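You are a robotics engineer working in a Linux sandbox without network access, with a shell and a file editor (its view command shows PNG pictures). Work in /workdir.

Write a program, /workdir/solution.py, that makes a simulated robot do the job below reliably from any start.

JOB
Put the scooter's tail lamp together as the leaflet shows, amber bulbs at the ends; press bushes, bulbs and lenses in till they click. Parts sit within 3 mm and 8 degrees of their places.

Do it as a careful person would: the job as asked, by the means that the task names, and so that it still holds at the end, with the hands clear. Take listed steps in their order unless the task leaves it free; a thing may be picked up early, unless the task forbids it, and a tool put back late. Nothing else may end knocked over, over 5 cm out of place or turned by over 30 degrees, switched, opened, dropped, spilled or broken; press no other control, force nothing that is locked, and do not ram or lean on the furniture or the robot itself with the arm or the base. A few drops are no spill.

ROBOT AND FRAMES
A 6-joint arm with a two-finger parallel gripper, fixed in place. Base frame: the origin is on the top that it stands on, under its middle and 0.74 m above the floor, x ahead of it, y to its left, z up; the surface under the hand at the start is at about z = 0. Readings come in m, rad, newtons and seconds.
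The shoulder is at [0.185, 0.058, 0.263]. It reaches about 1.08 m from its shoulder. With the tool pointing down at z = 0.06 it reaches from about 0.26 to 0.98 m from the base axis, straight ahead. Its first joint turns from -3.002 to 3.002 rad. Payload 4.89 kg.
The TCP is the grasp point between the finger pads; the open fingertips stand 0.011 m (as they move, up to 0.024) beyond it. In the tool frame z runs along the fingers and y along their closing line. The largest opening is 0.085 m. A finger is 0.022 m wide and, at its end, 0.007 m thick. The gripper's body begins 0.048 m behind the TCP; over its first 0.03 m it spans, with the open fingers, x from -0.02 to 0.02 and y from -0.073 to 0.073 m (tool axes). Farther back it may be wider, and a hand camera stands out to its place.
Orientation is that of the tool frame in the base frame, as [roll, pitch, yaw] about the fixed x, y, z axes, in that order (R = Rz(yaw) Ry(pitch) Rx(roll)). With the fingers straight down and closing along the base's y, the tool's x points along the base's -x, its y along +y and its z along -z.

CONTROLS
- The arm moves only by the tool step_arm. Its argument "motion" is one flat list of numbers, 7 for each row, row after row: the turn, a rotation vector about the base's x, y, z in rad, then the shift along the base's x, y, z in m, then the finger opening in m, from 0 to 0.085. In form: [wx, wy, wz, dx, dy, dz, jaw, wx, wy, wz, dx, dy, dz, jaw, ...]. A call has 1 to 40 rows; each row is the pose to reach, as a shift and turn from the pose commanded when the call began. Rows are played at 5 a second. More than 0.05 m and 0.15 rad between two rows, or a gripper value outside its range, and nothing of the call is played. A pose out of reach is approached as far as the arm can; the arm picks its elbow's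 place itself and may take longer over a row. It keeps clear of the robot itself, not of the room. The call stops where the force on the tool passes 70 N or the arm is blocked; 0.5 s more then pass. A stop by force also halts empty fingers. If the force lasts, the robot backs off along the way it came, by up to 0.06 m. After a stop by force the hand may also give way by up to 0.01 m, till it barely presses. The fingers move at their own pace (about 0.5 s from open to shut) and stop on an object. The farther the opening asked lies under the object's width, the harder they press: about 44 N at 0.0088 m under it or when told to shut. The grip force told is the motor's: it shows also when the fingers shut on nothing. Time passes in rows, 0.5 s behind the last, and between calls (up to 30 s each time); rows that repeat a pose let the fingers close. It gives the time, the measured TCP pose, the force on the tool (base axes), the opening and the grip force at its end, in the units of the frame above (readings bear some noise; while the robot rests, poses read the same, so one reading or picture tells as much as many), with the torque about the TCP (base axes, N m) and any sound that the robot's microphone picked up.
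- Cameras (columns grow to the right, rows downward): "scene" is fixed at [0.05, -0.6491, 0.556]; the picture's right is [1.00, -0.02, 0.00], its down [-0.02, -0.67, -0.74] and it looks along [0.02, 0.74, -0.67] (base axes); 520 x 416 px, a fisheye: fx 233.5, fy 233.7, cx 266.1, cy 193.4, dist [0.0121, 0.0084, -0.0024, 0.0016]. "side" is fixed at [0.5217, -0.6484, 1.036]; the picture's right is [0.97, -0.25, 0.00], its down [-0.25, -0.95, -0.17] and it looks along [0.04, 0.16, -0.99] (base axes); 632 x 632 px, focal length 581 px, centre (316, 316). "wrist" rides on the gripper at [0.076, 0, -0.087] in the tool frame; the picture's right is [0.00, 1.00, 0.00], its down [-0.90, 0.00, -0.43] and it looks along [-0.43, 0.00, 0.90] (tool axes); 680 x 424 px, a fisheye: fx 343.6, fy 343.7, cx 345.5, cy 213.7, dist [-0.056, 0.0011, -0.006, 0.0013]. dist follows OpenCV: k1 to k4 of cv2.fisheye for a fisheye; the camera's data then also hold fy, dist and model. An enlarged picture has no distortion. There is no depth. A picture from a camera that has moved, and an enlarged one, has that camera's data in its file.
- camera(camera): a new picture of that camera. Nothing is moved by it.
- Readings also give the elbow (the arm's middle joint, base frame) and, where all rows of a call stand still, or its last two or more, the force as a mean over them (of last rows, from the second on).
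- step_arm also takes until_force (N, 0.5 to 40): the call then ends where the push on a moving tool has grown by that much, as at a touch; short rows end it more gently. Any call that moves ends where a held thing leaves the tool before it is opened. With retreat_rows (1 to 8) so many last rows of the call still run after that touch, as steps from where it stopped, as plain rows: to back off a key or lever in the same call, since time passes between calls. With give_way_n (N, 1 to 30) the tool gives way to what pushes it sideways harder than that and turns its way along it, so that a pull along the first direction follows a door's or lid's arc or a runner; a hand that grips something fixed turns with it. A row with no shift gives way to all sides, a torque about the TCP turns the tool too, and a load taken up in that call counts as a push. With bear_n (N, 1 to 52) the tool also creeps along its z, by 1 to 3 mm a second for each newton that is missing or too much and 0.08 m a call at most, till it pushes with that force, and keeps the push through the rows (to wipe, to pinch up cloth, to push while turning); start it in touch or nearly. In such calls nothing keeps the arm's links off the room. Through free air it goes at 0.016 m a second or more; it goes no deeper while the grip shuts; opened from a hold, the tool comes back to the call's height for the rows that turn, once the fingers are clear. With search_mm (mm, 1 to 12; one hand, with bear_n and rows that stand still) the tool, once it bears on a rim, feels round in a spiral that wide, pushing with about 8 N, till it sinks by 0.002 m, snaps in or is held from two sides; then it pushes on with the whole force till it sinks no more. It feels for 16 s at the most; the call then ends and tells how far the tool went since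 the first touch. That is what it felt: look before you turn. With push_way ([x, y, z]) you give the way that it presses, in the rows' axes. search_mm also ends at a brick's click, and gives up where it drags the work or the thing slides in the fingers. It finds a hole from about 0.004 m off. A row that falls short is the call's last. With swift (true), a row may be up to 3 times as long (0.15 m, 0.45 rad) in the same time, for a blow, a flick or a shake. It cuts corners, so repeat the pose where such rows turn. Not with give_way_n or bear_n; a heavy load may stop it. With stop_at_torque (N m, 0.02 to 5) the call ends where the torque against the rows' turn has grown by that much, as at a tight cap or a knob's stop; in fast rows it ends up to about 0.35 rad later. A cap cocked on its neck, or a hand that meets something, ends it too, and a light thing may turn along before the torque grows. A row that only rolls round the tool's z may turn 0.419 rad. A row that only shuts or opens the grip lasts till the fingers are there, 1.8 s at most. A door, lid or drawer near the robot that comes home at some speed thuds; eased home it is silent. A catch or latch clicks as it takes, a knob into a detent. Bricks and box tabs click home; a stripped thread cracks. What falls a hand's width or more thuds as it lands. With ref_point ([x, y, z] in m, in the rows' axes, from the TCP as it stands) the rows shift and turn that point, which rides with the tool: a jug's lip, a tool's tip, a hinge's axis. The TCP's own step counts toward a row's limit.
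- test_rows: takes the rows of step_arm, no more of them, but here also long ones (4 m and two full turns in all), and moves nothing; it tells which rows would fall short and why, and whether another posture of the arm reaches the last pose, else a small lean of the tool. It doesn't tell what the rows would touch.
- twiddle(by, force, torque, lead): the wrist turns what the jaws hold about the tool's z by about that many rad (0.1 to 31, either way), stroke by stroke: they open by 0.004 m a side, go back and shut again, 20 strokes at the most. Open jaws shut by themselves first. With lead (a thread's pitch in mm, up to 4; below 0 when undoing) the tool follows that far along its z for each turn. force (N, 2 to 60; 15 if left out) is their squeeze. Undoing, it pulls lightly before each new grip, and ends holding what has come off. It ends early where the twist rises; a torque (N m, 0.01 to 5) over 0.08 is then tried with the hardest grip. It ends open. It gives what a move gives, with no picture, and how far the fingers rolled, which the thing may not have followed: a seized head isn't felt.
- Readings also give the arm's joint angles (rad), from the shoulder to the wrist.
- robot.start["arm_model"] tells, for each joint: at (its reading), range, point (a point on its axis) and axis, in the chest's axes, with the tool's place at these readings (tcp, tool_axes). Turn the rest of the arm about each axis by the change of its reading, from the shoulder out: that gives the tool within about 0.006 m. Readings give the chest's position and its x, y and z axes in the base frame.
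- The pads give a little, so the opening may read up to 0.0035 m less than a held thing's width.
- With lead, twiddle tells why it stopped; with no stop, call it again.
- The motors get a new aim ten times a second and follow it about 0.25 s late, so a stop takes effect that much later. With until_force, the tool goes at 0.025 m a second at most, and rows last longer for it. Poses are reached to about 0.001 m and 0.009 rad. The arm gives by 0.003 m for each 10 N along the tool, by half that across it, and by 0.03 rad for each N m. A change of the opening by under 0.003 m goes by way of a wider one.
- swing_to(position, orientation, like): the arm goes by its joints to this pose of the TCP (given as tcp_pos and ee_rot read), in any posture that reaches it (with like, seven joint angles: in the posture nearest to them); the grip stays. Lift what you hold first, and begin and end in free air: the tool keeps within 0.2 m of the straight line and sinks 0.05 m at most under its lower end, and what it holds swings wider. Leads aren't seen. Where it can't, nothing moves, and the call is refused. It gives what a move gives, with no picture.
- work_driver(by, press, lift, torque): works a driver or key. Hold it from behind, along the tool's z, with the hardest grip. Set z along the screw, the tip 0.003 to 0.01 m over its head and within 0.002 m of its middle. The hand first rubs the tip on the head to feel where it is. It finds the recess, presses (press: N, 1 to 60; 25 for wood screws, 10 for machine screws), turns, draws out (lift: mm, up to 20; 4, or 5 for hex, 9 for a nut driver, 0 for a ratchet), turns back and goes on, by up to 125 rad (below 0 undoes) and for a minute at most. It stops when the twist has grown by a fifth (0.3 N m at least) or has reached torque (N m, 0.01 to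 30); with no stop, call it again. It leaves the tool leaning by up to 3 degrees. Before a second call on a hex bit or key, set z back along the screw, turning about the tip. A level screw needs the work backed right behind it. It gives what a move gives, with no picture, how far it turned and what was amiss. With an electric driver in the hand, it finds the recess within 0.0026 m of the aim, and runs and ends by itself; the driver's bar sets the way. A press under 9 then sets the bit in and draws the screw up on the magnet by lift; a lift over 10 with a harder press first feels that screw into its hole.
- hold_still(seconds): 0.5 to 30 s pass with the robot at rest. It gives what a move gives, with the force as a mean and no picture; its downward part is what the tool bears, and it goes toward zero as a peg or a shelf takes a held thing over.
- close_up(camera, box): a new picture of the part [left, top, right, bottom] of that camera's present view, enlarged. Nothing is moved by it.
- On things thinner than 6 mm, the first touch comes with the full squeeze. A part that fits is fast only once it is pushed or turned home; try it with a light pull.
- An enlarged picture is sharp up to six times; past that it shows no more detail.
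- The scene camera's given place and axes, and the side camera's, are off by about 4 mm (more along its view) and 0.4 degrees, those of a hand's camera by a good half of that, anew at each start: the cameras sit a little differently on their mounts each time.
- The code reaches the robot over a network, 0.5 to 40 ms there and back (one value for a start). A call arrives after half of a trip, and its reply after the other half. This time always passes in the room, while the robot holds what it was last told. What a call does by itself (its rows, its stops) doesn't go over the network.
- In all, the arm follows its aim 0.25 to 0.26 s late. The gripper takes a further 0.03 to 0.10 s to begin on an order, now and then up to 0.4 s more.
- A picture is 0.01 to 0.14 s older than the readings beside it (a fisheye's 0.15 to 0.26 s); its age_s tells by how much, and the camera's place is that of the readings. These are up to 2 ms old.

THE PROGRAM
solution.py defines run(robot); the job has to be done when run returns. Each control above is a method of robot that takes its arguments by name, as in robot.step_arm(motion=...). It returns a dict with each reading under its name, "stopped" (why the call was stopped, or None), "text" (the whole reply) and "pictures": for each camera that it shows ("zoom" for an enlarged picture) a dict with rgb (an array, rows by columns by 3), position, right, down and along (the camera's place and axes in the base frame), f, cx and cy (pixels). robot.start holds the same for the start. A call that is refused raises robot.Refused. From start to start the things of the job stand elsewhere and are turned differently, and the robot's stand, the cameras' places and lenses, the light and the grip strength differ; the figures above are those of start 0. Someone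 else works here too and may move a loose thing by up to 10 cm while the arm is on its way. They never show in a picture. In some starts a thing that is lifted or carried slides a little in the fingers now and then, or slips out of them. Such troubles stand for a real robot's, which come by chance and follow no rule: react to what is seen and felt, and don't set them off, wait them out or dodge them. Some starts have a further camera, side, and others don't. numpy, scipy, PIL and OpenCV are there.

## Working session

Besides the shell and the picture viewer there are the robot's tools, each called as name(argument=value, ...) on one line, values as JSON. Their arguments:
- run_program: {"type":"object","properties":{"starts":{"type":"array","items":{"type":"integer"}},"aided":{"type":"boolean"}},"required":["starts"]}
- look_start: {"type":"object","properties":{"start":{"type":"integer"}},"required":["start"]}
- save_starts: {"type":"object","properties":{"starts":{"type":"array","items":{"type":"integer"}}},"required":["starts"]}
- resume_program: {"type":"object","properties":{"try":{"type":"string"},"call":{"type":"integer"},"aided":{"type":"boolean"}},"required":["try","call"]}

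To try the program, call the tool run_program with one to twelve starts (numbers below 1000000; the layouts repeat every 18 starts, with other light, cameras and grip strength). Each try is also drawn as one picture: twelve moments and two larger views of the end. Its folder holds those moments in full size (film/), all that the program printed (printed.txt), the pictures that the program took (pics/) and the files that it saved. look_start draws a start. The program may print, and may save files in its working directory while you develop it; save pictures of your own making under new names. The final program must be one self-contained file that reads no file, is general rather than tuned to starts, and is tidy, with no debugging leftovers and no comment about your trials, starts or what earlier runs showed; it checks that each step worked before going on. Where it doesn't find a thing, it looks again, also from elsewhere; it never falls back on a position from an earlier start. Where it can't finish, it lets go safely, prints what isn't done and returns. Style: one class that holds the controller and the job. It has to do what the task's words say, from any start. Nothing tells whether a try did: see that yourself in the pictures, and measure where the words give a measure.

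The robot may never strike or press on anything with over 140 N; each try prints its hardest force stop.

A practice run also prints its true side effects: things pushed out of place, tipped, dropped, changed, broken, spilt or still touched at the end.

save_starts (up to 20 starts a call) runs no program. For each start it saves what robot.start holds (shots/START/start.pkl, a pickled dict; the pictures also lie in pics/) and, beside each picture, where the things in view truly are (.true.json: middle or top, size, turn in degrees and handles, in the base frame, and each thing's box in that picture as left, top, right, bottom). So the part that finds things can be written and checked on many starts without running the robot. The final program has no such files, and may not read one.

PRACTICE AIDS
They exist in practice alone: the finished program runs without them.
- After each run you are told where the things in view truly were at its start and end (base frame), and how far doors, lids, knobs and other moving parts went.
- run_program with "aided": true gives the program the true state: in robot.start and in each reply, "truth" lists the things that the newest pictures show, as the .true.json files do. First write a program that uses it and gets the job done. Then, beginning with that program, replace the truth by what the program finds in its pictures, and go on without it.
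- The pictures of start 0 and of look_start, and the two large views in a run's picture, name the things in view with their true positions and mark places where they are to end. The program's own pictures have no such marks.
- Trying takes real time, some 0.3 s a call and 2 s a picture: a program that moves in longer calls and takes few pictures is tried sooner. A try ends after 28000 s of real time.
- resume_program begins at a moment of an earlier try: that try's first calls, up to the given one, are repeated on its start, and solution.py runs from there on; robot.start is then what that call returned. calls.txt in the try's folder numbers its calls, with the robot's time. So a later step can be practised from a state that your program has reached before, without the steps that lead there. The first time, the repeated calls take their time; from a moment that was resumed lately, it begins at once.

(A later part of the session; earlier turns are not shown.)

```bash
cd /workdir; cat src/60_job.py
```

```text
# ---------------------------------------------------------------- the controller and the job

class Setback(Exception):
    """A step went wrong in a way that calls for a new look and another attempt."""


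class LampAssembler:
    NEAR, FAR = 0.19, 0.31

    def __init__(self, robot):
        self.robot = robot
        self.origin, self.frame, self.mount_error = np.zeros(3), np.eye(3), np.zeros(6)
        self.jaw, self.held, self.sounds = WIDEST, None, []
        self.loose, self.seated = [], []
        self.tint, self.signs, self.bench, self.layers = None, None, None, None
        self.read(robot.start)

        model = robot.start["arm_model"]
        points, axes = np.array(model["point"]), np.array(model["axis"])
        links = [np.linalg.norm(np.cross(points[j] - points[i], axes[i])) for i, j in ((1, 3), (3, 4))]
        self.arm = Record(shoulder=robot.start["chest position"] + points[0], stretch=sum(links),
                          offset=(points[6] - points[0]) @ axes[1], wrist=abs((points[6] - points[5]) @ axes[5]),
                          hand=abs((model["tcp"] - points[5]) @ axes[6]))
        view = self.view_of(robot.start, "wrist")
        self.camera = Record(position=(view.position - view.tcp) @ view.tool, axes=view.axes @ view.tool, f=view.f,
                             centre=view.centre, dist=view.dist, size=np.array(view.rgb.shape[1::-1]))

    # ------------------------------------------------------------ the arm

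    def read(self, reply):
        self.reply = reply
        axes = self.frame.T @ Rotation.from_euler("xyz", reply["ee_rot"]).as_matrix()
        self.pose = pose_of((reply["tcp_pos"] - self.origin) @ self.frame, axes)

    def posture(self, poses):
        """For tool poses: whether the arm reaches them, its first and last joint, and where its wrist begins."""
        arm, axes = self.arm, tool_axes(poses)
        shoulder = (arm.shoulder - self.origin) @ self.frame
        centre = poses[..., :3] - arm.hand * axes[..., 2] - shoulder
        radius = np.hypot(centre[..., 0], centre[..., 1])
        first = np.arctan2(centre[..., 1], centre[..., 0]) - np.arcsin(np.minimum(arm.offset / radius, 1))
        across = np.stack([-np.sin(first), np.cos(first), np.zeros_like(first)], -1)
        link = unit(np.cross(axes[..., 2], across))
        wrist = centre - arm.wrist * link - arm.offset * across
        last = np.arctan2((np.cross(axes[..., 0], link) * axes[..., 2]).sum(-1), -(link * axes[..., 0]).sum(-1))
        reached = (radius > 0.24) & (np.linalg.norm(wrist, axis=-1) < arm.stretch - 0.006) & (abs(last) < 2.9)
        return Record(reached=reached, first=first, last=last, wrist=wrist + shoulder)

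    def room(self, poses, opening, held=None):
        """The least gap that the hand, the wrist and a held part have at each pose; -1 where it is out of reach."""
        balls = hand_balls(opening)
        if held:
            points = body_of(held)[::5 if is_round(held.kind) else 1]
            points = np.concatenate([points + (np.roll(points, 1, 0) - points) * share for share in (0, 0.25, 0.5, 0.75)])
            balls = np.concatenate([balls, np.pad(points, ((0, 0), (0, 1)))])
        posture = self.posture(poses)
        gaps = np.full(len(poses), -1.0)
        if posture.reached.any():
            poses, wrist = poses[posture.reached], posture.wrist[posture.reached]
            centres = balls[:, :3] @ tool_axes(poses).transpose(0, 2, 1) + poses[:, None, :3]
            hand = clearance(self.layers, centres) - balls[:, 3]
            gaps[posture.reached] = np.minimum(hand.min(1), clearance(self.layers[:-1], wrist[None])[0] - 0.085)
        return gaps

    def wrist_turn(self, poses):
        return abs(self.posture(poses).last - self.reply["joint angles"][-1])

    def unwound(self, goal):
        """The goal with its heading counted the way round that the last joint can turn."""
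        here, there = self.posture(self.pose), self.posture(goal)
        expected = wrap(there.first - here.first) - (there.last - self.reply["joint angles"][-1])
        return np.r_[goal[:3], self.pose[3] + expected + wrap(goal[3] - self.pose[3] - expected), goal[4:]]

    def send(self, rows, **options):
        motion = np.column_stack([rows, np.full(len(rows), self.jaw)]).ravel().tolist()
        self.read(self.robot.step_arm(motion=motion, **options))
        self.sounds += re.findall("snap|pop", self.reply.get("heard", ""))
        return self.reply["stopped"]

    def play(self, poses, **options):
        """Moves through poses. Gives the reason if the move was stopped."""
        for first in range(0, len(poses), 20):
            rows = [np.r_[self.frame @ turn_between(tool_axes(self.pose), tool_axes(pose)), self.frame @ (pose - self.pose)[:3]]
                    for pose in poses[first:first + 20]]
            if self.send(rows, **options):
                break
        return self.reply["stopped"]

    def line(self, goal, length=0.04, **options):
        goal = np.r_[goal[:3], self.pose[3] + wrap(goal[3] - self.pose[3]), goal[4:]]
        return self.play(np.vstack([steps(self.pose, goal, length), goal]), **options)

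    def settle(self, goal, within=0.0006):
        for _ in range(3):
            if np.linalg.norm((goal - self.pose)[:2]) > within or abs(goal[2] - self.pose[2]) > 1.5 * within:
                self.line(goal, 0.01)

    def rise(self, height):
        goal = raised(self.pose, height)
        for _ in range(2):
            if not self.line(goal, 0.008):
                break

    def set_jaw(self, opening):
        self.jaw = float(np.clip(opening, 0, WIDEST))
        self.send(np.zeros((3, 6)))

    def route(self, goal, opening):
        """The corners of the lowest clear way to a goal: up, across (toward the lamp first, if need be) and down."""
        ends = np.array([self.pose, self.unwound(goal)])
        beside_walls = clearance(self.layers[-1:], ends[:, None, :3] + hand_balls(opening)[:, :3] @ tool_axes(ends).transpose(0, 2, 1), 9.0)
        needed = np.clip((beside_walls - hand_balls(opening)[:, 3]).min() - 0.002, -0.003, 0.005)
        for ceiling, inward in ((0.13, 0), (0.2, 0.1), (0.34, 0), (0.34, 0.1), (0.34, 0.25)):
            for height in np.arange(0.03, ceiling, 0.01):
                high = ends.copy()
                high[:, 2] = np.maximum(ends[:, 2], height)
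                inner = high.copy()
                way = [0, -0.06] - high[:, :2]
                inner[:, :2] += unit(way) * np.minimum(np.linalg.norm(way, axis=1), inward)[:, None]
                bends = [high[0], inner[0], inner[1], high[1]]
                poses = np.vstack([bends[0]] + [steps(a, b, 0.012, 0.1) for a, b in zip(bends, bends[1:])])
                if self.posture(poses).reached[1:].all() and self.room(raised(poses, -0.007), opening, self.held)[1:].min() > needed:
                    return [ends[0], *bends, ends[1]]
        raise Setback("no clear way")

    def travel(self, goal, opening=None):
        """Goes to a pose by a clear way; the fingers take their new opening once they have risen."""
        bends = self.route(goal, max(self.jaw, opening or 0))
        if bends[1][2] - bends[0][2] > 0.003 and opening not in (None, self.jaw):
            self.rise(bends[1][2] - bends[0][2])
            bends = bends[1:]
        self.jaw = self.jaw if opening is None else opening
        legs = [np.vstack([steps(a, b, 0.04 if np.hypot(*(b - a)[:2]) > 0.001 else 0.02), b])
                for a, b in zip(bends, bends[1:]) if np.linalg.norm(b - a) > 0.001]
        stopped = self.play(np.vstack(legs + [bends[-1]]))
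        self.mind_grip()
        if stopped or np.linalg.norm((self.pose - goal)[:3]) > 0.012:
            raise Setback(f"a move ended early ({stopped})")

    # ------------------------------------------------------------ looking

    def view_of(self, reply, name):
        picture = reply["pictures"][name]
        u, _, vt = np.linalg.svd(np.array([picture["right"], picture["down"], picture["along"]]))
        view = Record(rgb=picture["rgb"].astype(np.float32), position=(picture["position"] - self.origin) @ self.frame,
                      axes=u @ vt @ self.frame, f=np.array([picture["f"], picture.get("fy", picture["f"])]),
                      centre=np.array([picture["cx"], picture["cy"]]), dist=picture.get("dist"),
                      tcp=self.pose[:3], tool=tool_axes(self.pose), opening=self.reply["opening"])
        self.debug_picture(reply, name, view)  #D
        return remounted(view, self.mount_error)

    def zoom(self, target, width):
        """An enlarged picture of about `width` around a point."""
        camera = self.camera
        local = (target - self.pose[:3]) @ tool_axes(self.pose)
        half = min(camera.f[0] * np.arctan(width / 2 / np.linalg.norm(local - camera.position)), camera.size.min() / 2)
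        middle = np.clip(project(camera, local), half, camera.size - half)
        view = self.view_of(self.robot.close_up(camera="wrist", box=np.r_[middle - half, middle + half].tolist()), "zoom")
        return view if self.tint is None else add_tones(view, self.tint)

    def viewpoints(self, target, distance, headings, pitches):
        """Poses whose camera looks at a target from a distance, its view pitched up from straight down."""
        camera = self.camera
        squint = np.arctan2(-camera.axes[2, 0], camera.axes[2, 2])
        poses = np.array([[0, 0, 0, heading, pitch - squint, 0] for heading in headings for pitch in pitches])
        poses[:, :3] = target - tool_axes(poses) @ (camera.position + distance * camera.axes[2])
        return poses

    def look_at(self, target, distance, width, other=None):
        """A picture of a place from as nearly above as there is room for, or from well aside of another view."""
        for stretch in (1, 1.25, 1.6):
            poses = self.viewpoints(target, distance * stretch, np.arange(24) * np.pi / 12, (0, 0.2, 0.45, 0.6, 0.8, 1.0))
            along = tool_axes(poses) @ self.camera.axes[2]
            cost = np.arccos(-along[:, 2].clip(-1, 1)) + 0.15 * self.wrist_turn(poses)
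            if other:
                cost += 8 * np.maximum(0.45 - np.arccos((along @ other.axes[2]).clip(-1, 1)), 0)
            usable = self.room(raised(poses, -0.008), WIDEST) > 0.008
            if usable.any():
                self.travel(poses[usable][cost[usable].argmin()], WIDEST)
                view = self.zoom(target, width)
                self.signs += bench_signs(view)
                return view
        raise Setback("no room to look")

    def rechart(self, without=None):
        """Brings the heights up to date with what is known, leaving out the part that is being taken."""
        parts = self.loose + self.seated
        self.bench = chart(self.signs, parts)
        heights = self.bench.heights
        if without and is_round(without.kind) and without.position[2] > 0.003:
            heights = np.where(self.bench.wood, np.minimum(heights, 0.013 if without.kind.family == "bush" else 1), heights)
        self.layers = distance_layers(np.maximum.reduce([heights] + [block_of(body_of(part)) for part in parts if part is not without]))

    # ------------------------------------------------------------ the lamp

    def scan(self):
        """Swings over the bench, high up, till two pictures agree on the lamp. Gives its middle and yaw, and the pictures."""
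        foot = self.arm.shoulder * [1, 1, 0]
        bearing = np.arctan2(*(self.pose[:2] - foot[:2])[::-1])
        self.line(raised(self.pose, 0.36 - self.pose[2]))
        views, earlier = [], []
        for radius, lean in ((0.42, -0.05), (0.36, 0.25), (0.5, -0.2)):
            for heading in sorted(np.arange(-1.6, 1.7, 0.4), key=lambda angle: abs(angle - bearing / 2)):
                goal = np.r_[foot + about_z(heading) @ [radius, 0, 0.36], heading, lean, 0]
                self.play(np.vstack([steps(self.pose, self.unwound(goal), 0.04), goal, goal]))
                views.append(self.view_of(self.robot.camera(camera="wrist"), "wrist"))
                ahead = (foot + about_z(heading) @ [0.65, 0, 0])[:2]
                found = lamp_candidates(views[-1], ahead - 0.5, ahead + 0.5, 0.0015)
                for _, middle, yaw in found:
                    if any(np.linalg.norm(middle - other) < 0.015 for _, other, _ in earlier):
                        return middle, yaw, views
                earlier += found
        raise Setback("the lamp was not found")

    def take_frame(self, middle, yaw, views):
        """Reckons from the lamp's frame from now on, and charts the bench anew from the views."""
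        turned = about_z(yaw)
        self.origin, self.frame = self.origin + self.frame @ middle, self.frame @ turned
        self.read(self.reply)
        for view in views:
            view.position, view.tcp = (view.position - middle) @ turned, (view.tcp - middle) @ turned
            view.axes, view.tool = view.axes @ turned, turned.T @ view.tool
        self.signs = sum(bench_signs(add_tones(view, self.tint)).astype(np.uint16) for view in views)
        self.rechart()

    def find_lamp(self):
        """Finds the lamp, then measures its place and the camera's mounting error from several sides."""
        middle, yaw, wide = self.scan()
        self.tint = bench_tint(wide[-1], middle)
        bearing = np.arctan2(*(middle - self.arm.shoulder)[1::-1])
        goal = self.unwound(self.viewpoints(middle + UP * SOCKET_TOP, 0.34, [bearing], [0.3])[0])
        self.play(np.vstack([steps(self.pose, goal, 0.04), goal, goal]))
        close = [self.zoom(middle + UP * SOCKET_TOP, 0.3)]
        for _, middle, yaw in lamp_candidates(close[0], middle[:2] - 0.15, middle[:2] + 0.15, 0.0005)[:1] or [(0, middle, yaw)]:
            self.take_frame(middle, facing_lugs(close[0], middle, yaw), wide + close)
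        sides = ((1.57, 0.44, 0.19), (0.8, 0.8, 0.24), (0, 0.44, 0.22), (-1.57, 0.44, 0.19), (-2.3, 0.3, 0.22))
        for swing in (0, 0.4, -0.4):
            for heading, pitch, distance in sides:
                poses = self.viewpoints(UP * SOCKET_TOP, distance, heading + swing + np.array([0, 0.3, -0.3]), [pitch])
                for pose in poses[self.room(poses, WIDEST) > 0.012][:1]:
                    self.travel(pose)
                    close.append(self.zoom(UP * SOCKET_TOP, 0.2))
            middle, yaw, error, misfit = calibrate(close, np.zeros(3), 0.0)
            print("LAMP", (self.origin + self.frame @ middle).round(4), np.degrees(yaw + np.arctan2(self.frame[1, 0], self.frame[0, 0])).round(2), (error * 1e3).round(1), round(misfit, 2), len(close))  #D
            if len(close) >= 5 and misfit < 1:
                self.mount_error = error
                self.take_frame(middle, yaw, [remounted(view, error) for view in wide + close])
                return
        raise Setback("the lamp could not be measured")

    # ------------------------------------------------------------ knowing where the parts are

    def wanted(self):
        return [kind for kind in KINDS if sum(part.kind is kind for part in self.seated) < len(kind.seats)]
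< truncated lines 255-302 >
...[0] + 0.08
        views = [self.look_at(middle, self.NEAR, width)]
        views.append(self.look_at(middle, self.NEAR, width, views[0]))
        self.loose = [other for other in self.loose if other is not part]
        part = locate(kind, views, middle)
        self.debug_part("examined", part, views)  #D
        if part:
            part = along_rest(views[0], part) if kind.family == "seal" else part
            part.score += 1
            self.believe(part)
        return part

    def find(self, kind, last_seen):
        """A loose part of a kind with its exact pose. Looks around where one was last seen, then everywhere."""
        sweeps = [(last_seen, 0.15, self.FAR)] if last_seen is not None else []
        sweeps += [(np.zeros(3), 0.45, self.FAR), (np.zeros(3), 0.6, 0.26)]
        for _ in range(10):
            self.rechart()
            candidates = [part for part in self.loose if part.kind is kind]
            if candidates:
                guess = max(candidates, key=lambda part: min(part.score, 0.8) + 0.3 * part.axes[2, 2] - np.linalg.norm(middle_of(part) - self.pose[:3]))
                part = self.examine(guess)
                if part:
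                    return part
                sweeps = [(middle_of(guess), 0.15, self.FAR)] + sweeps
            elif sweeps:
                around, radius, distance = sweeps.pop(0)
                self.search(around, radius, kind, distance)
        raise Setback("it was not found")

    # ------------------------------------------------------------ taking hold

    def grasps(self, part, leans):
        """The ways to grip a part with the given leans that leave room for the hand, best first."""
        kind, handling, axis = part.kind, HANDLING[part.kind.family], part.axes[:, 2]
        width = kind.size[1]
        if is_round(kind):
            headings = np.arange(24) * np.pi / 12 if abs(axis[2]) > 0.97 else np.arctan2(axis[1], axis[0]) + np.array([0, np.pi])
        else:
            four_ways = kind.size[0] == width and not (kind.family == "seal" and part.position[2] > 0.004)
            headings = np.arctan2(part.axes[1, 0], part.axes[0, 0]) + np.arange(0, 4, 1 if four_ways else 2) * np.pi / 2
        contact = placed(part, UP * handling.height)
        plain = leans == [0] and axis[2] > 0.97
        options = np.array(list(itertools.product(
            headings, leans, [0] if is_round(kind) else [0, 0.1, -0.1], [0, 0.002, -0.002] + ([] if plain else [0.0045, -0.0045]),
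            {min(handling.depth, contact[2] - 0.0008), min(handling.depth if plain else 0.0025, contact[2] - 0.0008)})))
        poses = np.pad(options[:, :3], ((0, 0), (3, 0)))
        pads = np.stack([options[:, 3], np.zeros(len(options)), fingertip(width) - options[:, 4]], -1)
        poses[:, :3] = contact - (tool_axes(poses) @ pads[..., None])[..., 0]
        cost = 0.1 * self.wrist_turn(poses) + abs(options[:, 1:4]) @ [1, 10, 150] + 200 * (handling.depth - options[:, 4])
        closed = np.where(self.posture(raised(poses, 0.045)).reached, self.room(poses, width), -1)
        found = []
        for spare, extra in ((0.013, 0), (0.008, 0.4)):
            gaps = np.minimum(closed, self.room(poses, width + spare))
            found += [Record(pose=poses[i], opening=width + spare, cost=cost[i] + extra + 350 * max(0.006 - gaps[i], 0), gap=gaps[i])
                      for i in np.nonzero(gaps > 0.0005)[0]]
        return sorted(found, key=lambda grasp: grasp.cost)

    def resting_pose(self, held):
        """How to set a held part down at the origin: upright if the hand allows, else on its side. Gives a cost too."""
        lying = postures(held.kind, 0)[-1][0][:, 2]
        options = []
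        for tilt in [0] + ([np.arccos(lying[2]), -np.arccos(lying[2])] if is_round(held.kind) else []):
            pose = pose_holding(held, np.zeros(3), 0.0, tilt)
            pose[2] -= body_of(carried_at(pose, held))[:, 2].min()
            balls = hand_balls(held.kind.size[1])
            heights = (balls[:, :3] @ tool_axes(pose).T)[:, 2] + pose[2] - balls[:, 3]
            drop = max(0.0008 - heights.min(), 0)
            if drop <= (0.005 if tilt else 0.0005) and abs(wrap(pose[3])) < 1 and abs(pose[4]) < 1:
                options.append((4 * (tilt != 0) + 500 * drop + abs(pose[4]), raised(pose, drop)))
        return min(options, key=lambda option: option[0], default=(np.inf, None))

    def choose_grasp(self, part):
        """A grasp from which the part can be put in, or failing that, one for setting it down where it is easier to take."""
        self.rechart(without=part)
        if part.axes[2, 2] > 0.97:
            for grasp in self.grasps(part, [0])[:1]:
                return grasp
        leans = [0] + [sign * lean for lean in (0.2, 0.35, 0.5, 0.62, 0.7, 0.785, 0.9) for sign in (1, -1)]
        grasps = self.grasps(part, leans)[:400]
        for grasp in grasps:
            grasp.cost += self.resting_pose(squared_up(seen_from(grasp.pose, part)))[0]
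        return min((grasp for grasp in grasps if np.isfinite(grasp.cost)), key=lambda grasp: grasp.cost, default=None)

    def mind_grip(self):
        """Notices a part that has left the fingers."""
        if self.held and self.reply["opening"] < self.held.kind.size[1] - min(HANDLING[self.held.kind.family].squeeze - 0.0012, 0.004):
            self.last_seen, self.held = middle_of(carried_at(self.pose, self.held)) * [1, 1, 0], None
            raise Setback("it slipped out of the fingers")

    def pick(self, part, grasp):
        """Takes hold of a part, after a last look from just above it."""
        kind = part.kind
        lowest_finger = (finger_points(grasp.opening) @ tool_axes(grasp.pose).T)[:, 2].min() + grasp.pose[2]
        above = body_of(part)[:, 2].max() + 0.016 - lowest_finger
        self.rechart()
        self.travel(raised(grasp.pose, above), grasp.opening)
        view = self.zoom(middle_of(part), kind.size[0] * 1.3 + 0.03)
        now = fit_part(part, [view], (0.003, 0.003, 1e-5, 1e-4, 1e-4, 0.05))
        self.debug_part("pregrasp", now, [view], part)  #D
        self.last_seen = middle_of(part)
        if now.score < 0.5 or np.linalg.norm(middle_of(now) - middle_of(part)) > 0.003:
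            raise Setback("it is no longer where it was")
        self.settle(raised(grasp.pose, above))
        if self.line(raised(grasp.pose, 0.004), 0.005, until_force=5) or self.line(grasp.pose, 0.002, until_force=5):
            if self.pose[2] - grasp.pose[2] > 0.002:
                self.rise(above)
                raise Setback("a finger met something")
        else:
            self.settle(grasp.pose, 0.001)
        self.set_jaw(kind.size[1] - HANDLING[kind.family].squeeze)
        self.loose = [other for other in self.loose if other is not part]
        held = squared_up(seen_from(self.pose, part))
        print("  grip", (1e3 * (self.pose - grasp.pose)[:3]).round(1), self.reply["opening"], self.reply["grip_force"], "held", (middle_of(held) * 1e3).round(1))  #D
        pinched = placed(held, UP * HANDLING[kind.family].height)
        z = held.axes[:, 2] if kind.family == "bulb" else unit(held.axes[:, 2] * [1, 0, 1])
        y = unit([0, 1, 0] - z[1] * z)
        self.held = Record(kind=kind, position=pinched * [1, 0, 1] - z * HANDLING[kind.family].height, axes=np.stack([np.cross(y, z), y, z], -1))
        self.mind_grip()
        self.rechart()
        self.rise(0.012)
        self.mind_grip()

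    def look_in_hand(self):
        """Measures how the part sits in the fingers now."""
        expected = carried_at(self.pose, self.held)
        view = self.zoom(middle_of(expected), expected.kind.size[0] * 1.3 + 0.03)
        tool = tool_axes(self.pose)
        steady = fit_part(expected, [view], (0.002, 0.0003, 1e-5, 1e-4, 1e-4, 1e-4), tool, (0.002, 0.001))
        free = fit_part(expected, [view], (0.005, 0.0005, 0.005, 0.01, 0.2, 0.01), tool)
        self.debug_held(view, expected, steady, free)  #D
        best = free if free.score > steady.score + 0.15 and free.score > 0.6 else steady
        if best.score > 0.5:
            self.held = squared_up(seen_from(self.pose, best))

    def let_go(self):
        """Opens a little, draws the fingers up clear of the part and gives the part as it was left."""
        part, self.held = carried_at(self.pose, self.held), None
        self.set_jaw(part.kind.size[1] + 0.008)
        self.rise(0.025)
        return part

    def set_down(self):
        """Stands the held part on a free spot of the bench where it can be taken from straight above."""
        self.look_in_hand()
        _, pose = self.resting_pose(self.held)
        if pose is None:
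            pose = raised(self.pose * [0, 0, 1, 0, 1, 1], -body_of(carried_at(self.pose, self.held))[:, 2].min())
        spots = GRID[::10, ::10].reshape(-1, 3).astype(float)
        spots = spots[self.layers[0][::10, ::10].ravel() > self.held.kind.size[0] / 2 + 0.04]
        upright = [np.column_stack([spots + [0, 0, 0.04], np.tile([heading, 0, 0], (len(spots), 1))]) for heading in (0, np.pi / 2)]
        shoulder = (self.arm.shoulder - self.origin) @ self.frame
        spots = spots[(np.minimum(*(self.room(poses, WIDEST) for poses in upright)) > 0.012)
                      & (abs(np.linalg.norm((spots - shoulder)[:, :2], axis=1) - 0.62) < 0.22)]
        spots = spots[np.argsort(np.linalg.norm(spots - self.pose[:3], axis=1) + 0.5 * np.linalg.norm(spots, axis=1))][:40]
        poses = np.array([np.r_[spot + about_z(angle) @ pose[:3], pose[3] + angle, pose[4:]]
                          for spot in spots for angle in np.arange(12) * np.pi / 6]).reshape(-1, 6)
        usable = self.room(raised(poses, 0.015), self.jaw + 0.015) > 0.012
        if not usable.any():
            raise Setback("there is no free spot")
        cost = np.linalg.norm((poses - self.pose)[:, :2], axis=1) + 0.5 * np.linalg.norm(poses[:, :2], axis=1) + 0.03 * self.wrist_turn(poses)
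        goal = poses[usable][cost[usable].argmin()]
        print("  set down at", goal.round(3))  #D
        self.travel(raised(goal, 0.015))
        self.line(raised(goal, 0.003), 0.004, until_force=4)
        self.line(raised(goal, -0.003), 0.0008, until_force=2.5)
        self.mind_grip()
        print("  touched", (1e3 * (self.pose - goal)[:3]).round(1), self.reply["wrist_force"])  #D
        part = self.let_go()
        part.score = 2.0
        self.believe(part)
        self.last_seen = middle_of(part)

    # ------------------------------------------------------------ putting in

    def seat_pose(self, seat):
        """The pose that has the held part in its seat, the fingers closing where there is room for them."""
        first = np.pi / 2 if self.held.kind.family == "bush" else 0.0
        poses = np.array([pose_holding(self.held, np.array(seat), heading) for heading in (first, first + np.pi)])
        gaps = self.room(raised(poses, 0.004), self.jaw + 0.008)
        usable = (gaps > -1) & self.posture(raised(poses, 0.04)).reached
        if not usable.any():
            raise Setback("its seat is out of reach")
        return poses[np.where(usable, 0.1 * self.wrist_turn(poses) - 300 * np.minimum(gaps, 0.002), np.inf).argmin()]

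    def clicked(self):
        return self.sounds[-1:] == ["snap"]

    def put_in(self, seat):
        """Feels the held part into its seat and lets it go there."""
        kind, handling = self.held.kind, HANDLING[self.held.kind.family]
        to_rim = handling.rim - seat[2]
        hover = max(to_rim + 0.012, 0.07 - seat[2] if kind.family in ("seal", "lens") else 0.056 - seat[2] if kind.family != "bush" else 0)
        self.travel(raised(self.seat_pose(seat), hover))
        for width in (2, 4, 6):
            self.look_in_hand()
            goal = self.seat_pose(seat)
            if np.hypot(goal[4], goal[5]) > 0.25:
                raise Setback("it sits askew in the fingers")
            if abs(wrap(goal[3] - self.pose[3])) > 0.3:
                self.travel(raised(goal, hover))
            self.settle(raised(goal, hover), 0.001)
            if not self.line(raised(goal, to_rim + 0.003), 0.005, until_force=4):
                self.settle(raised(goal, to_rim + 0.003))
            self.sounds = []
            for _ in range(3):
                before = self.pose
                self.mind_grip()
                self.send(np.zeros((8, 6)), bear_n=handling.push, search_mm=width, push_way=[0, 0, -1])
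                self.mind_grip()
                left = self.pose[2] - goal[2]
                print("  search", width, "from", (1e3 * (before - goal)[:3]).round(1), "to", (1e3 * (self.pose - goal)[:3]).round(1), self.sounds, self.reply["wrist_force"], self.reply["opening"], str(self.reply["stopped"])[:30])  #D
                if self.clicked() or (not handling.clicks and left < (0.0045 if kind.family == "seal" else 0.0025)):
                    self.let_go()
                    return
                if before[2] - self.pose[2] < 0.0015:
                    break
            self.rise(goal[2] + hover - self.pose[2])
            self.mind_grip()
        raise Setback("it would not go in")

    def confirm(self, kind, seat):
        """Checks by sight that a part is in its seat."""
        ideal = Record(kind=kind, position=np.array(seat), axes=np.eye(3))
        view = self.look_at(middle_of(ideal), self.NEAR, kind.size[0] + 0.05)
        part = fit_part(ideal, [view], (0.002, 0.002, 0.002, 0.03, 0.03, 0.05), reaches=(0.002, 0.001))
        self.debug_part("confirm", part, [view], ideal)  #D
        self.seated.append(ideal)

    def fit_one(self, kind, seat):
        """Brings one part of a kind to a seat, starting over from a new look after any setback."""
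        self.last_seen = None
        for _ in range(9):
            try:
                if self.held:
                    self.set_down()
                part = self.find(kind, self.last_seen)
                grasp = self.choose_grasp(part)
                if grasp is None:
                    raise Setback("there is no way to grip it")
                print("  grasp", grasp.pose.round(3), grasp.opening, round(grasp.gap, 4))  #D
                self.pick(part, grasp)
                if np.hypot(*self.seat_pose(seat)[4:]) < 0.15:
                    self.put_in(seat)
                    self.confirm(kind, seat)
                    return
            except Setback as setback:
                print(f"{kind.name}: {setback}; trying again")
        raise Setback(f"the {kind.name} could not be put in")

    def work(self):
        self.find_lamp()
        self.search(np.zeros(3), 0.42)
        print("FOUND", [(part.kind.name, round(part.score, 2)) for part in self.loose if part.score < 0.8], len(self.loose))  #D
        for kind in KINDS:
            for seat in kind.seats:
                print("==", kind.name, seat[0], self.reply["clock"])  #D
                self.fit_one(kind, seat)


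def run(robot):
    LampAssembler(robot).work()
```

```bash
cd /workdir; sed -n 252,306p src/60_job.py; cat src/50_bench.py
```

```text
    def wanted(self):
        return [kind for kind in KINDS if sum(part.kind is kind for part in self.seated) < len(kind.seats)]

    def believe(self, part):
        """Takes a part into the list of loose ones, unless a better match lies in its way."""
        def overlaps(other):
            reach = 0.4 * sum(max(thing.kind.size[1], 0.022) for thing in (part, other))
            return np.linalg.norm((middle_of(part) - middle_of(other))[:2]) < reach

        rivals = [other for other in self.loose if overlaps(other)]
        if all(other.score < part.score for other in rivals):
            self.loose = [other for other in self.loose if not overlaps(other)] + [part]

    def notice(self, view, around, radius, kinds):
        for kind in kinds:
            for part, *_ in spot_parts(view, kind, around, radius):
                x, y, _ = middle = middle_of(part)
                on_bench = sample(self.bench.bench.astype(np.float32), cells_of(middle)[None, None])[0, 0] > 0.5
                if on_bench and (abs(x) > 0.11 or abs(y) > 0.03) and part.score > (0.78 if kind.line else 0.5):
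                    if not any(np.linalg.norm(middle - middle_of(other)) < 0.03 and other.kind is kind for other in self.seated):
                        self.believe(part)

    def search(self, around, radius, kind=None, distance=FAR):
        """Looks over the bench within `radius` of a place: all of it, or till a part of the given kind shows."""
        shoulder = (self.arm.shoulder - self.origin) @ self.frame
        open_cells = np.linalg.norm((GRID - around)[..., :2], axis=-1) < radius
        open_cells &= abs(np.linalg.norm((GRID - shoulder)[..., :2], axis=-1) - 0.66) < 0.46
        known = [id(part) for part in self.loose]
        for _ in range(16):
            self.rechart()
            left = cv2.blur((open_cells & (self.bench.bench | self.bench.unseen)).astype(np.float32), (100, 100))
            if left.max() < 0.03 or any(part.kind is kind and id(part) not in known for part in self.loose):
                break
            worth = np.where(open_cells, left * (1 - 0.7 * np.linalg.norm((GRID - self.pose[:3])[..., :2], axis=-1)), -1)
            target = GRID.reshape(-1, 3)[worth.argmax()].astype(float)
            open_cells &= np.linalg.norm(GRID - target, axis=-1) > 0.06
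            try:
                view = self.look_at(target, distance, 0.45)
            except Setback:
                continue
            self.rechart()
            self.notice(view, target, 0.17, self.wanted())
            in_sight = sample(view.sight, project(view, GRID + UP * 0.012), 0.0) > 0.5
            open_cells &= ~(shaped(in_sight, cv2.MORPH_ERODE, 0.036) & (abs(GRID - target).max(-1) < 0.17))
        self.rechart()

    def examine(self, part):
        """Looks closely at a loose part from two sides. Gives it with its exact pose, or None if it is not there."""
        middle, kind = middle_of(part), part.kind
        width = kind.size[0] + 0.08
        views = [self.look_at(middle, self.NEAR, width)]
        views.append(self.look_at(middle, self.NEAR, width, views[0]))
        self.loose = [other for other in self.loose if other is not part]
        part = locate(kind, views, middle)
# ---------------------------------------------------------------- the bench and what stands on it

CELL, EXTENT = 0.002, 0.66
GRID = plane((-EXTENT, -EXTENT), (EXTENT, EXTENT), CELL, 0.0).astype(np.float32)
LEVELS = np.array([0.004, 0.007, 0.013, 0.018, 0.024, 0.028, 0.034, 0.041, 0.045, 0.057, 0.065, 0.08, 0.1, 0.125, 0.15,
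                   0.18, 0.215, 0.25, 9.0])
WOOD_TOP, UNKNOWN_TOP, LEAFLET_TOP, LEAFLET_RISE = 0.018, 0.057, 0.25, 1.5


def cells_of(points):
    return (points[..., :2] + EXTENT) / CELL


def shaped(mask, operation, radius):
    return cv2.morphologyEx(mask.astype(np.uint8), operation, disc(radius / CELL)) > 0


def big_patches(mask, area):
    _, labels, stats, _ = cv2.connectedComponentsWithStats(mask.astype(np.uint8), connectivity=4)
    return mask & (stats[:, cv2.CC_STAT_AREA] * CELL ** 2 > area)[labels]


def block_of(points):
    """The heights of a convex thing whose top is level."""
    heights = np.zeros(GRID.shape[:2], np.float32)
    hull = cv2.convexHull(np.int32(np.round((cells_of(points) - 0.5) * 16)))
    return cv2.fillConvexPoly(heights, hull, float(points[:, 2].max()), shift=4)


HOUSING = np.maximum.reduce([block_of(corners(0.244, 0.102, 0.006) + [0, 0.011, 0]), block_of(corners(0.23, 0.066, 0.034)),
                             block_of(corners(0.214, 0.052, 0.04))]
                            + [block_of(ring(0.014, LUG_TOP) + [x, LUG_Y, 0]) for x in LUGS])


def bench_signs(view):
    """What a view shows at each cell: anything at all, plainly the bench, nearly the bench, paper or wall, wood."""
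    pixels = project(view, GRID)
    shown = (sample(view.sight, pixels, 0.0) > 0.5) & ((GRID - view.position) @ view.axes[2] > 0.05)
    warm, light = (sample(view.tones[name], pixels, 0.0) for name in ("warm", "light"))
    wood = (warm > 0.35) & (sample(view.tones["amber"], pixels, 0.0) < 0.9) & (sample(view.tones["red"], pixels, 0.0) < 0.4)
    return shown & np.array([shown, (abs(blur(warm, 1)) < 0.055) & (light > -0.8) & (light < 0.45),
                             (abs(warm) < 0.3) & (light > -1.0) & (light < 0.45),
                             (warm > 0.04) & (warm < 0.25) & (light > 0.1), wood])


def chart(signs, parts):
    """Heights of what stands on the bench apart from the parts. Leaflets lean back from their foot,
    and beyond the bench's edges there may be walls."""
    shown, bench, nearly, paper, wood = signs
    known = np.maximum.reduce([HOUSING] + [block_of(body_of(part)) for part in parts]) > 0
    top = big_patches(shaped(bench > 0, cv2.MORPH_OPEN, 0.006), 0.01)
    inside = block_of(np.concatenate([GRID[top][::7], corners(0.25, 0.13, 0)]) + UP) > 0
    wood = shaped((nearly == 0) & (wood > 0.4 * shown), cv2.MORPH_CLOSE, 0.007) & ~shaped(HOUSING > 0, cv2.MORPH_DILATE, 0.008)
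    wood = shaped(wood, cv2.MORPH_OPEN, 0.004)
    near = shaped(known | wood, cv2.MORPH_DILATE, 0.014)
    other = shaped((nearly == 0) & ~near, cv2.MORPH_OPEN, 0.004)
    leaflets = big_patches((paper > 0) & ~top & inside & ~shaped(known | wood, cv2.MORPH_DILATE, 0.006), 0.004)
    rows = np.arange(len(GRID))[:, None]
    leaflets = np.maximum.accumulate(rows * shaped(leaflets, cv2.MORPH_CLOSE, 0.02)) > np.maximum.accumulate(rows * top)
    depth = np.cumsum(leaflets, 0)
    depth -= np.maximum.accumulate(np.where(leaflets, 0, depth), 0)
    ramp = np.minimum(depth * CELL * LEAFLET_RISE + 0.004 * leaflets, LEAFLET_TOP)
    heights = np.maximum.reduce([HOUSING, wood * WOOD_TOP, (other & ~leaflets) * UNKNOWN_TOP, ramp, ~inside * LEVELS[-1]])
    return Record(heights=heights.astype(np.float32), wood=wood, bench=inside & ~leaflets, unseen=shown == 0)


def distance_layers(heights):
    """For each level, how far every cell is from the nearest thing that rises over the level below."""
    return [cv2.distanceTransform((heights <= below + 1e-4).astype(np.uint8), cv2.DIST_L2, 5) * CELL - CELL / 2
            for below in np.r_[0, LEVELS[:-1]]]


def clearance(layers, points, level=None):
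    """The gaps between points and the bench with all on it; below zero inside things."""
    cells = cells_of(points)
    z = gaps = points[..., 2]
    for level, layer in zip(LEVELS if level is None else [level], layers):
        aside = sample(layer, cells)
        gaps = np.minimum(gaps, np.where(aside > 0, np.hypot(aside, np.maximum(z - level, 0)), np.maximum(z - level, -0.02)))
    return gaps
```

```bash
cd /workdir; cat src/40_parts.py; cat src/30_lamp.py
```

```text
# ---------------------------------------------------------------- finding parts

# For each look: the contrast of a fair edge, the least by which a part stands out, and its least tone.
LOOKS = {"blue": (0.15, 0.2, 0.4), "amber": (0.12, 0.15, 0.9), "red": (0.15, 0.2, 0.55), "pale": (0.06, 0.04, -0.15)}
ON_BENCH = (0.01, 0.01, 1e-5, 1e-4, 1e-4, 0.3)


def bench_tint(view, middle):
    """The commonest colour around the lamp."""
    colours = sample(blur(view.rgb, 1), project(view, plane(middle[:2] - 0.25, middle[:2] + 0.25, 0.004, 0)), 0.0)
    colours = colours[colours.mean(-1) > 45] + 8
    warmth = np.log(colours[:, 0] / colours[:, 2])
    counts, bounds = np.histogram(warmth, np.arange(-1, 1, 0.02))
    return np.median(colours[abs(warmth - bounds[np.convolve(counts, [1, 2, 1], "same").argmax()] - 0.01) < 0.03], 0)


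def add_tones(view, tint):
    """Adds an image for each look, with the bench near zero, and the mask of what the hand leaves in sight."""
    balanced = (blur(view.rgb, 0.7) + 8) / tint
    grey = balanced.mean(-1)
    red, green, blue = cv2.split(balanced / grey[..., None])
    warm, light = red - blue, np.log(grey)
    like_bench = (abs(warm) < 0.05) & (light > -0.8)
    light -= np.median(light[like_bench]) if like_bench.any() else 0
    view.tones = {"warm": warm, "light": light, "pale": np.maximum(light - 0.5 * abs(warm), -0.5), "blue": -warm,
                  "amber": np.minimum(2.1 * (red - green), 2.6 * (green - blue)), "red": red - 2 * green + blue}
    sight = np.zeros(warm.shape, np.uint8)
    sight[4:-4, 4:-4] = 1
    finger = finger_points(view.opening)
    knuckle = np.concatenate([finger[-24:], corners(0.04, 0.024, -0.055) + [0, 0.063, 0]])
    for piece in (finger[:32], finger[:32] * [1, -1, 1], knuckle, knuckle * [1, -1, 1], corners(0.06, 0.15, -0.05)):
        pixels = project(view, piece @ view.tool.T + view.tcp)
        cv2.fillConvexPoly(sight, cv2.convexHull(np.int32(pixels)), 0)
    view.sight = cv2.erode(sight, disc(4)).astype(np.float32)
    return view


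def outline(view, part, count=64):
    """Points of a part's model that show as edges in a view, and their outward normals in the picture."""
    pieces = part.kind.pieces
    pixels = [project(view, placed(part, piece)).astype(np.float32) for piece in pieces]
    hulls = [cv2.convexHull(cloud, returnPoints=False)[:, 0] for cloud in pixels]
    points, normals = [], []
    for piece, cloud, hull in list(zip(pieces, pixels, hulls))[:1 if part.kind.family == "bulb" else None]:
        loop = np.append(hull, hull[0])
        sides = np.diff(cloud[loop], axis=0)
        lengths = np.r_[0, np.cumsum(np.linalg.norm(sides, axis=1))]
        steps = (np.arange(count) + 0.5) / count * lengths[-1]
        along = np.stack([np.interp(steps, lengths, column) for column in piece[loop].T], -1)
        bare = np.ones(count, bool)
        for other, other_hull in zip(pixels, hulls):
            if other is not cloud:
                bare &= [cv2.pointPolygonTest(other[other_hull], tuple(pixel), True) < -1
                         for pixel in project(view, placed(part, along))]
        points.append(along[bare])
        normals.append(unit(sides[np.searchsorted(lengths, steps) - 1][bare]) @ [[0, -1], [1, 0]])
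        count //= 2
    return np.concatenate(points), np.concatenate(normals)


def match_edges(view, part, reach):
    """The part's outline in sight, each point with its normal, the nearest edge and how distinct that is (0 to 1)."""
    points, normals = outline(view, part)
    pixels = project(view, placed(part, points))
    shown = sample(view.sight, pixels[None], 0.0)[0] > 0.5
    scale = view.f[0] / max((middle_of(part) - view.position) @ view.axes[2], 0.03)
    if shown.sum() < 8:
        return Record(view=view, points=points[:0], normals=normals[:0], spots=pixels[:0], weights=np.zeros(0), scale=scale, share=0.0)
    spots, contrast = find_edges(view.tones[part.kind.look], pixels[shown], normals[shown], max(reach * scale, 1.5),
                                 part.kind.line and part.kind.line * scale)
    weights = np.clip(contrast / LOOKS[part.kind.look][0] - 0.5, 0, 1)
    return Record(view=view, points=points[shown], normals=normals[shown], spots=spots, weights=weights, scale=scale, share=shown.mean())


def edge_gaps(match, part):
    """How far each edge lies from the model, in millimetres."""
    return ((project(match.view, placed(part, match.points)) - match.spots) * match.normals).sum(1) / match.scale * 1000


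def fit_part(guess, views, spread, frame=np.eye(3), reaches=(0.004, 0.003, 0.0015, 0.001)):
    """Moves a part's model onto the edges in the views. `spread` tells how far it may be off: three shifts and three
    turns, along the axes of `frame`. The result has a score: the share of its outline that is borne out."""
    basis = np.kron(np.eye(2), frame) * spread
    change, part = np.zeros(6), guess
    for reach in reaches:
        matches = [match_edges(view, part, reach) for view in views]
        weights = np.concatenate([match.weights for match in matches])

        def gaps(x):
            trial = moved(guess, basis @ x)
            return np.concatenate([edge_gaps(match, trial) for match in matches])

        now = gaps(change)
        slopes = np.stack([(gaps(change + 0.01 * step) - now) / 0.01 for step in np.eye(6)], -1)
        step = np.zeros(6)
        for _ in range(5):
            trust = weights / (1 + ((now + slopes @ step) / (250 * reach)) ** 2)
            step = -np.linalg.solve(slopes.T * trust @ slopes + np.eye(6), slopes.T * trust @ now + change)
        change = change + step
        part = moved(guess, basis @ change)
    matches = [match_edges(view, part, 0.001) for view in views]
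    part.scores = [float((match.weights * np.exp(-(edge_gaps(match, part) / (0.5 + 700 / match.scale)) ** 2)).mean()) if match.share else 0.0
                   for match in matches]
    part.score, part.share = min(part.scores), min(match.share for match in matches)
    return part


def from_above(view, tone, grid):
    """A tone of the view at the cells of a level grid, with zero where they are out of sight."""
    pixels = project(view, grid)
    return sample(view.tones[tone], pixels, 0.0) * (sample(view.sight, pixels, 0.0) > 0.5)


def round_spots(image, least):
    """Cells of a millimetre image with a patch about as wide as a bush or a bulb, as (row, column, yaw)."""
    image = blur(image, 1.5)
    score = blur(cv2.erode(image, disc(4)) - cv2.morphologyEx(image, cv2.MORPH_OPEN, np.ones((25, 25), np.uint8)), 2)
    return [(row, column, 0.0) for row, column in zip(*peaks(score, 15, least))][:8]


def oblong_spots(image, kind, least):
    """Cells of a millimetre image where an oblong part's patch or rim shows, as (row, column, yaw)."""
    length, width = (int(1000 * size) for size in kind.size[:2])
    if kind.line:
        length, width = (round(2000 * half) for half in kind.pieces[0][0, :2])
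    best, yaws = np.full(image.shape, -1, np.float32), np.zeros(image.shape, np.float32)
    side = int(np.hypot(*image.shape))
    for degrees in range(0, 90 if length == width else 180, 5):
        warp = cv2.getRotationMatrix2D((image.shape[1] / 2, image.shape[0] / 2), degrees, 1)
        warp[:, 2] += (side - np.array(image.shape[::-1])) / 2
        turned = cv2.warpAffine(image, warp, (side, side))
        if kind.line:
            sides = []
            for axis, span, apart in ((0, length, width), (1, width, length)):
                lines = cv2.blur(turned, (span - 14, 2) if axis == 0 else (2, span - 14))
                lines -= (np.roll(lines, 3, axis) + np.roll(lines, -3, axis)) / 2
                sides += [np.roll(lines, apart // 2, axis), np.roll(lines, -apart // 2, axis)]
            score = np.minimum.reduce(sides)
        else:
            score = 2 * cv2.blur(turned, (length, width)) - 1.6 * cv2.blur(turned, (length + 24, width + 24))
        score = cv2.warpAffine(score, warp, image.shape[::-1], flags=cv2.WARP_INVERSE_MAP | cv2.INTER_LINEAR)
        yaws[score > best] = np.radians(degrees)
        best = np.maximum(best, score)
    return [(row, column, yaws[row, column]) for row, column in zip(*peaks(best, 31, least))][:4]


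def postures(kind, yaw):
    """The ways a part may rest on the bench or in its holder, as (axes, height of its middle); upright comes first."""
    ways = [(about_z(yaw), kind.size[2] / 2 + (0.009 if kind.family == "seal" else 0))]
    ways += {"bush": [(about_y(np.pi), 0.009)], "bulb": [(np.eye(3), 0.0235)]}.get(kind.family, [])
    if is_round(kind):
        tilt, height = (np.pi / 2, 0.0085) if kind.family == "bush" else (1.39, 0.0075)
        ways += [(about_z(angle) @ about_y(tilt), height) for angle in np.arange(8) * np.pi / 4]
    return ways


def guess_at(kind, view, point, axes, height):
    """A part whose bulk lies on the ray from the camera through a point, its middle at a given height."""
    bulk = axes @ kind.pieces[0].mean(0)
    level = height + bulk[2] - axes[2, 2] * kind.size[2] / 2
    on_ray = view.position + (point - view.position) * (level - view.position[2]) / (point[2] - view.position[2])
    return Record(kind=kind, position=on_ray - bulk, axes=axes)


def has_colour(view, part):
    """Whether the inside of a patch-like part has its kind's colour."""
    piece = part.kind.pieces[0]
    pixels = project(view, placed(part, (piece + piece.mean(0)) / 2))[None]
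    tones = {name: np.percentile(sample(tone, pixels), 70) for name, tone in view.tones.items()}
    if part.kind.look == "pale":
        return bool(part.kind.line) or (abs(tones["warm"]) < 0.3 and tones["pale"] > LOOKS["pale"][2])
    return tones[part.kind.look] > LOOKS[part.kind.look][2]


def spot_parts(view, kind, around, radius, lift=0.0):
    """For each spot within about `radius` of a place where a view may show a part of a kind, the postures that
    fit there, best first. The parts are taken to rest `lift` over the bench."""
    height = postures(kind, 0.0)[0][1] - kind.size[2] / 2 + kind.pieces[0][:, 2].mean() + lift
    grid = plane(around[:2] - radius - kind.size[0] * 0.7, around[:2] + radius + kind.size[0] * 0.7, 0.001, height)
    image, (_, least, tone) = from_above(view, kind.look, grid), LOOKS[kind.look]
    if kind.look != "pale":
        image = np.clip(image - tone + 0.3, 0, 0.7)
    found = []
    for row, column, yaw in round_spots(image, least) if is_round(kind) else oblong_spots(image, kind, least):
        fits = []
        for axes, level in postures(kind, yaw):
            fits.append(fit_part(guess_at(kind, view, grid[row, column], axes, level + lift), [view], ON_BENCH))
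            if fits[0].score < 0.25 or not has_colour(view, fits[0]):
                break
        fits = [part for part in fits if part.score > 0.45 and part.share > 0.6 and has_colour(view, part)]
        found += [sorted(fits, key=merit, reverse=True)] if fits else []
    return found


def merit(part):
    return part.score + 0.05 * (part.axes[2, 2] > 0.95)


def locate(kind, views, around):
    """The pose of a part near a place that two views agree on, or None."""
    for lift in (0.0, 0.012, 0.024, 0.036, 0.05):
        guesses = [part for fits in spot_parts(views[0], kind, around, 0.025, lift) for part in fits[:6]]
        for tilt in (0.02, 0.3):
            fits = [fit_part(guess, views, (0.005, 0.005, 0.005, tilt, tilt, 0.2)) for guess in guesses]
            fits = [part for part in fits if part.score > 0.7 and body_of(part)[:, 2].min() > -0.003]
            if fits:
                part = max(fits, key=merit)
                lowest = body_of(part)[:, 2].min()
                return fit_part(moved(part, np.r_[0, 0, -lowest, 0, 0, 0]), views, ON_BENCH) if lowest < 0.0025 else part
    return None


def along_rest(view, seal):
    """The seal with its x along the wooden rest under it, so that its sides at +y and -y overhang."""
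    def wood_under_sides(part):
        strips = np.array([[x, y, 0] for x in (-0.012, 0, 0.012) for y in (-0.0235, 0.0235)])
        return sample(view.tones["warm"], project(view, placed(part, strips))[None]).mean()

    ways = [seal, moved(seal, [0, 0, 0, 0, 0, np.pi / 2])]
    return min(ways, key=wood_under_sides) if seal.kind.size[0] == seal.kind.size[1] else seal


# ---------------------------------------------------------------- finding the lamp

def brassiness(view):
    return (view.rgb[..., 0] + view.rgb[..., 1]) / 2 - view.rgb[..., 2]


def socket_rings(view, low, high, cell):
    """Places in the plane of the sockets' rims where a brass ring stands out from black, with their scores."""
    grid = plane(low, high, cell, SOCKET_TOP)
    pixels = project(view, grid)
    brass = sample(brassiness(view) / (view.rgb.mean(-1) + 60), pixels, outside=0.0)
    size = int(0.014 / cell)
    radius = np.hypot(*np.mgrid[-size:size + 1, -size:size + 1]) * cell
    rim = (abs(radius - 0.006) < 0.0013).astype(np.float32)
    around = (abs(radius - 0.0115) < 0.002).astype(np.float32)
    bore = (radius < 0.003).astype(np.float32)
    score = cv2.filter2D(brass, -1, rim / rim.sum() - 0.75 * around / around.sum() - 0.25 * bore / bore.sum())
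    rows, columns = peaks(score, int(0.02 / cell) | 1, 0.04)
    return grid[rows, columns][:80], score[rows, columns][:80]


def lamp_candidates(view, low, high, cell):
    """Rows of four rings spaced like the sockets in a black housing, as (score, middle, yaw), best first."""
    rings, scores = socket_rings(view, low, high, cell)
    light = view.rgb.mean(-1)
    floor = np.array([[x, y, SOCKET_TOP] for x in (-0.097, -0.065, -0.035, 0, 0.035, 0.065, 0.097) for y in (-0.016, 0.016)])
    found = []
    for i, j in itertools.combinations(range(len(rings)), 2):
        span = rings[j] - rings[i]
        if abs(np.linalg.norm(span) - 2 * SOCKETS[-1]) > 0.008:
            continue
        middle, yaw = (rings[i] + rings[j]) / 2, np.arctan2(span[1], span[0])
        misses = np.array([np.linalg.norm(rings - middle - x * unit(span), axis=1) for x in SOCKETS])
        darkness = np.median(sample(light, project(view, floor @ about_z(yaw).T + middle * [1, 1, 0])))
        if misses.min(1).max() < 0.005 and darkness < 0.75 * np.median(light[light > 15]):
            found.append((scores[misses.argmin(1)].min(), middle * [1, 1, 0], yaw))
    return sorted(found, key=lambda candidate: -candidate[0])


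def facing_lugs(view, middle, yaw):
    """Of the two ways along the lamp, the one that has the black lugs on its left."""
    spots = np.concatenate([ring(0.008, LUG_TOP, 12) + [x, LUG_Y, 0] for x in LUGS])

    def brightness(angle):
        return sample(view.rgb[..., 0].copy(), project(view, spots @ about_z(angle).T + middle)).mean()

    return min((yaw, wrap(yaw + np.pi)), key=brightness)


def calibrate(views, middle, yaw):
    """Fits the lamp's place and the camera's mounting error to the sockets' rims in several views.
    Gives the middle, the yaw, the error and the remaining misfit in pixels."""
    centres = np.array([[x, 0, SOCKET_TOP] for x in SOCKETS])
    spread = np.array([0.003] * 3 + [0.005] * 3 + [1, 1, 0.002, 1])
    state = np.r_[np.zeros(6), middle, yaw]
    prior = state.copy()

    def pixels(view, x, points):
        return project(remounted(view, x), points @ about_z(x[9]).T + x[6:9])

    def solve(misfits):
        return least_squares(lambda x: np.r_[misfits(x), 0.3 * (x - prior) / spread], state,
                             x_scale=0.001, loss="soft_l1", f_scale=0.5).x

    seen = []
    for view in views:
        rings, _ = socket_rings(view, middle[:2] - 0.11, middle[:2] + 0.11, 0.0005)
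        for centre in centres:
            misses = np.linalg.norm(rings - about_z(yaw) @ centre - middle, axis=1)
            if len(rings) and misses.min() < 0.012:
                seen.append((view, centre, project(view, rings[misses.argmin()])))
    if len(seen) < 10:
        return middle, yaw, np.zeros(6), np.inf
    state = solve(lambda x: np.concatenate([pixels(view, x, centre) - pixel for view, centre, pixel in seen]))

    rims = [(centre + ring(radius, 0), way * ring(1, 0)) for centre in centres
            for radius, way in ((SOCKET_BORE / 2, -1), (SOCKET_WIDTH / 2, 1))]
    points, outward = (np.concatenate(column) for column in zip(*rims))
    images = [np.log(blur(view.rgb[..., :2].mean(-1), 0.7) + 30) for view in views]
    for reach in (3.0, 2.0, 2.0):
        edges = []
        for view, image in zip(views, images):
            at = pixels(view, state, points)
            along = unit(pixels(view, state, points + 1e-4 * np.cross(outward, UP)) - at)
            normals = along[:, ::-1] * [1, -1]
            normals *= np.sign(((pixels(view, state, points + 1e-4 * outward) - at) * normals).sum(1))[:, None]
            spots, contrast = find_edges(image, at, normals, reach)
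            edges.append((view, spots, normals * np.clip(contrast / 0.25, 0, 1)[:, None]))

        def misfits(x):
            return np.concatenate([((pixels(view, x, points) - spots) * normals).sum(1) for view, spots, normals in edges])

        state = solve(misfits)
    return state[6:9], state[9], state[:6], np.median(abs(misfits(state)))
```

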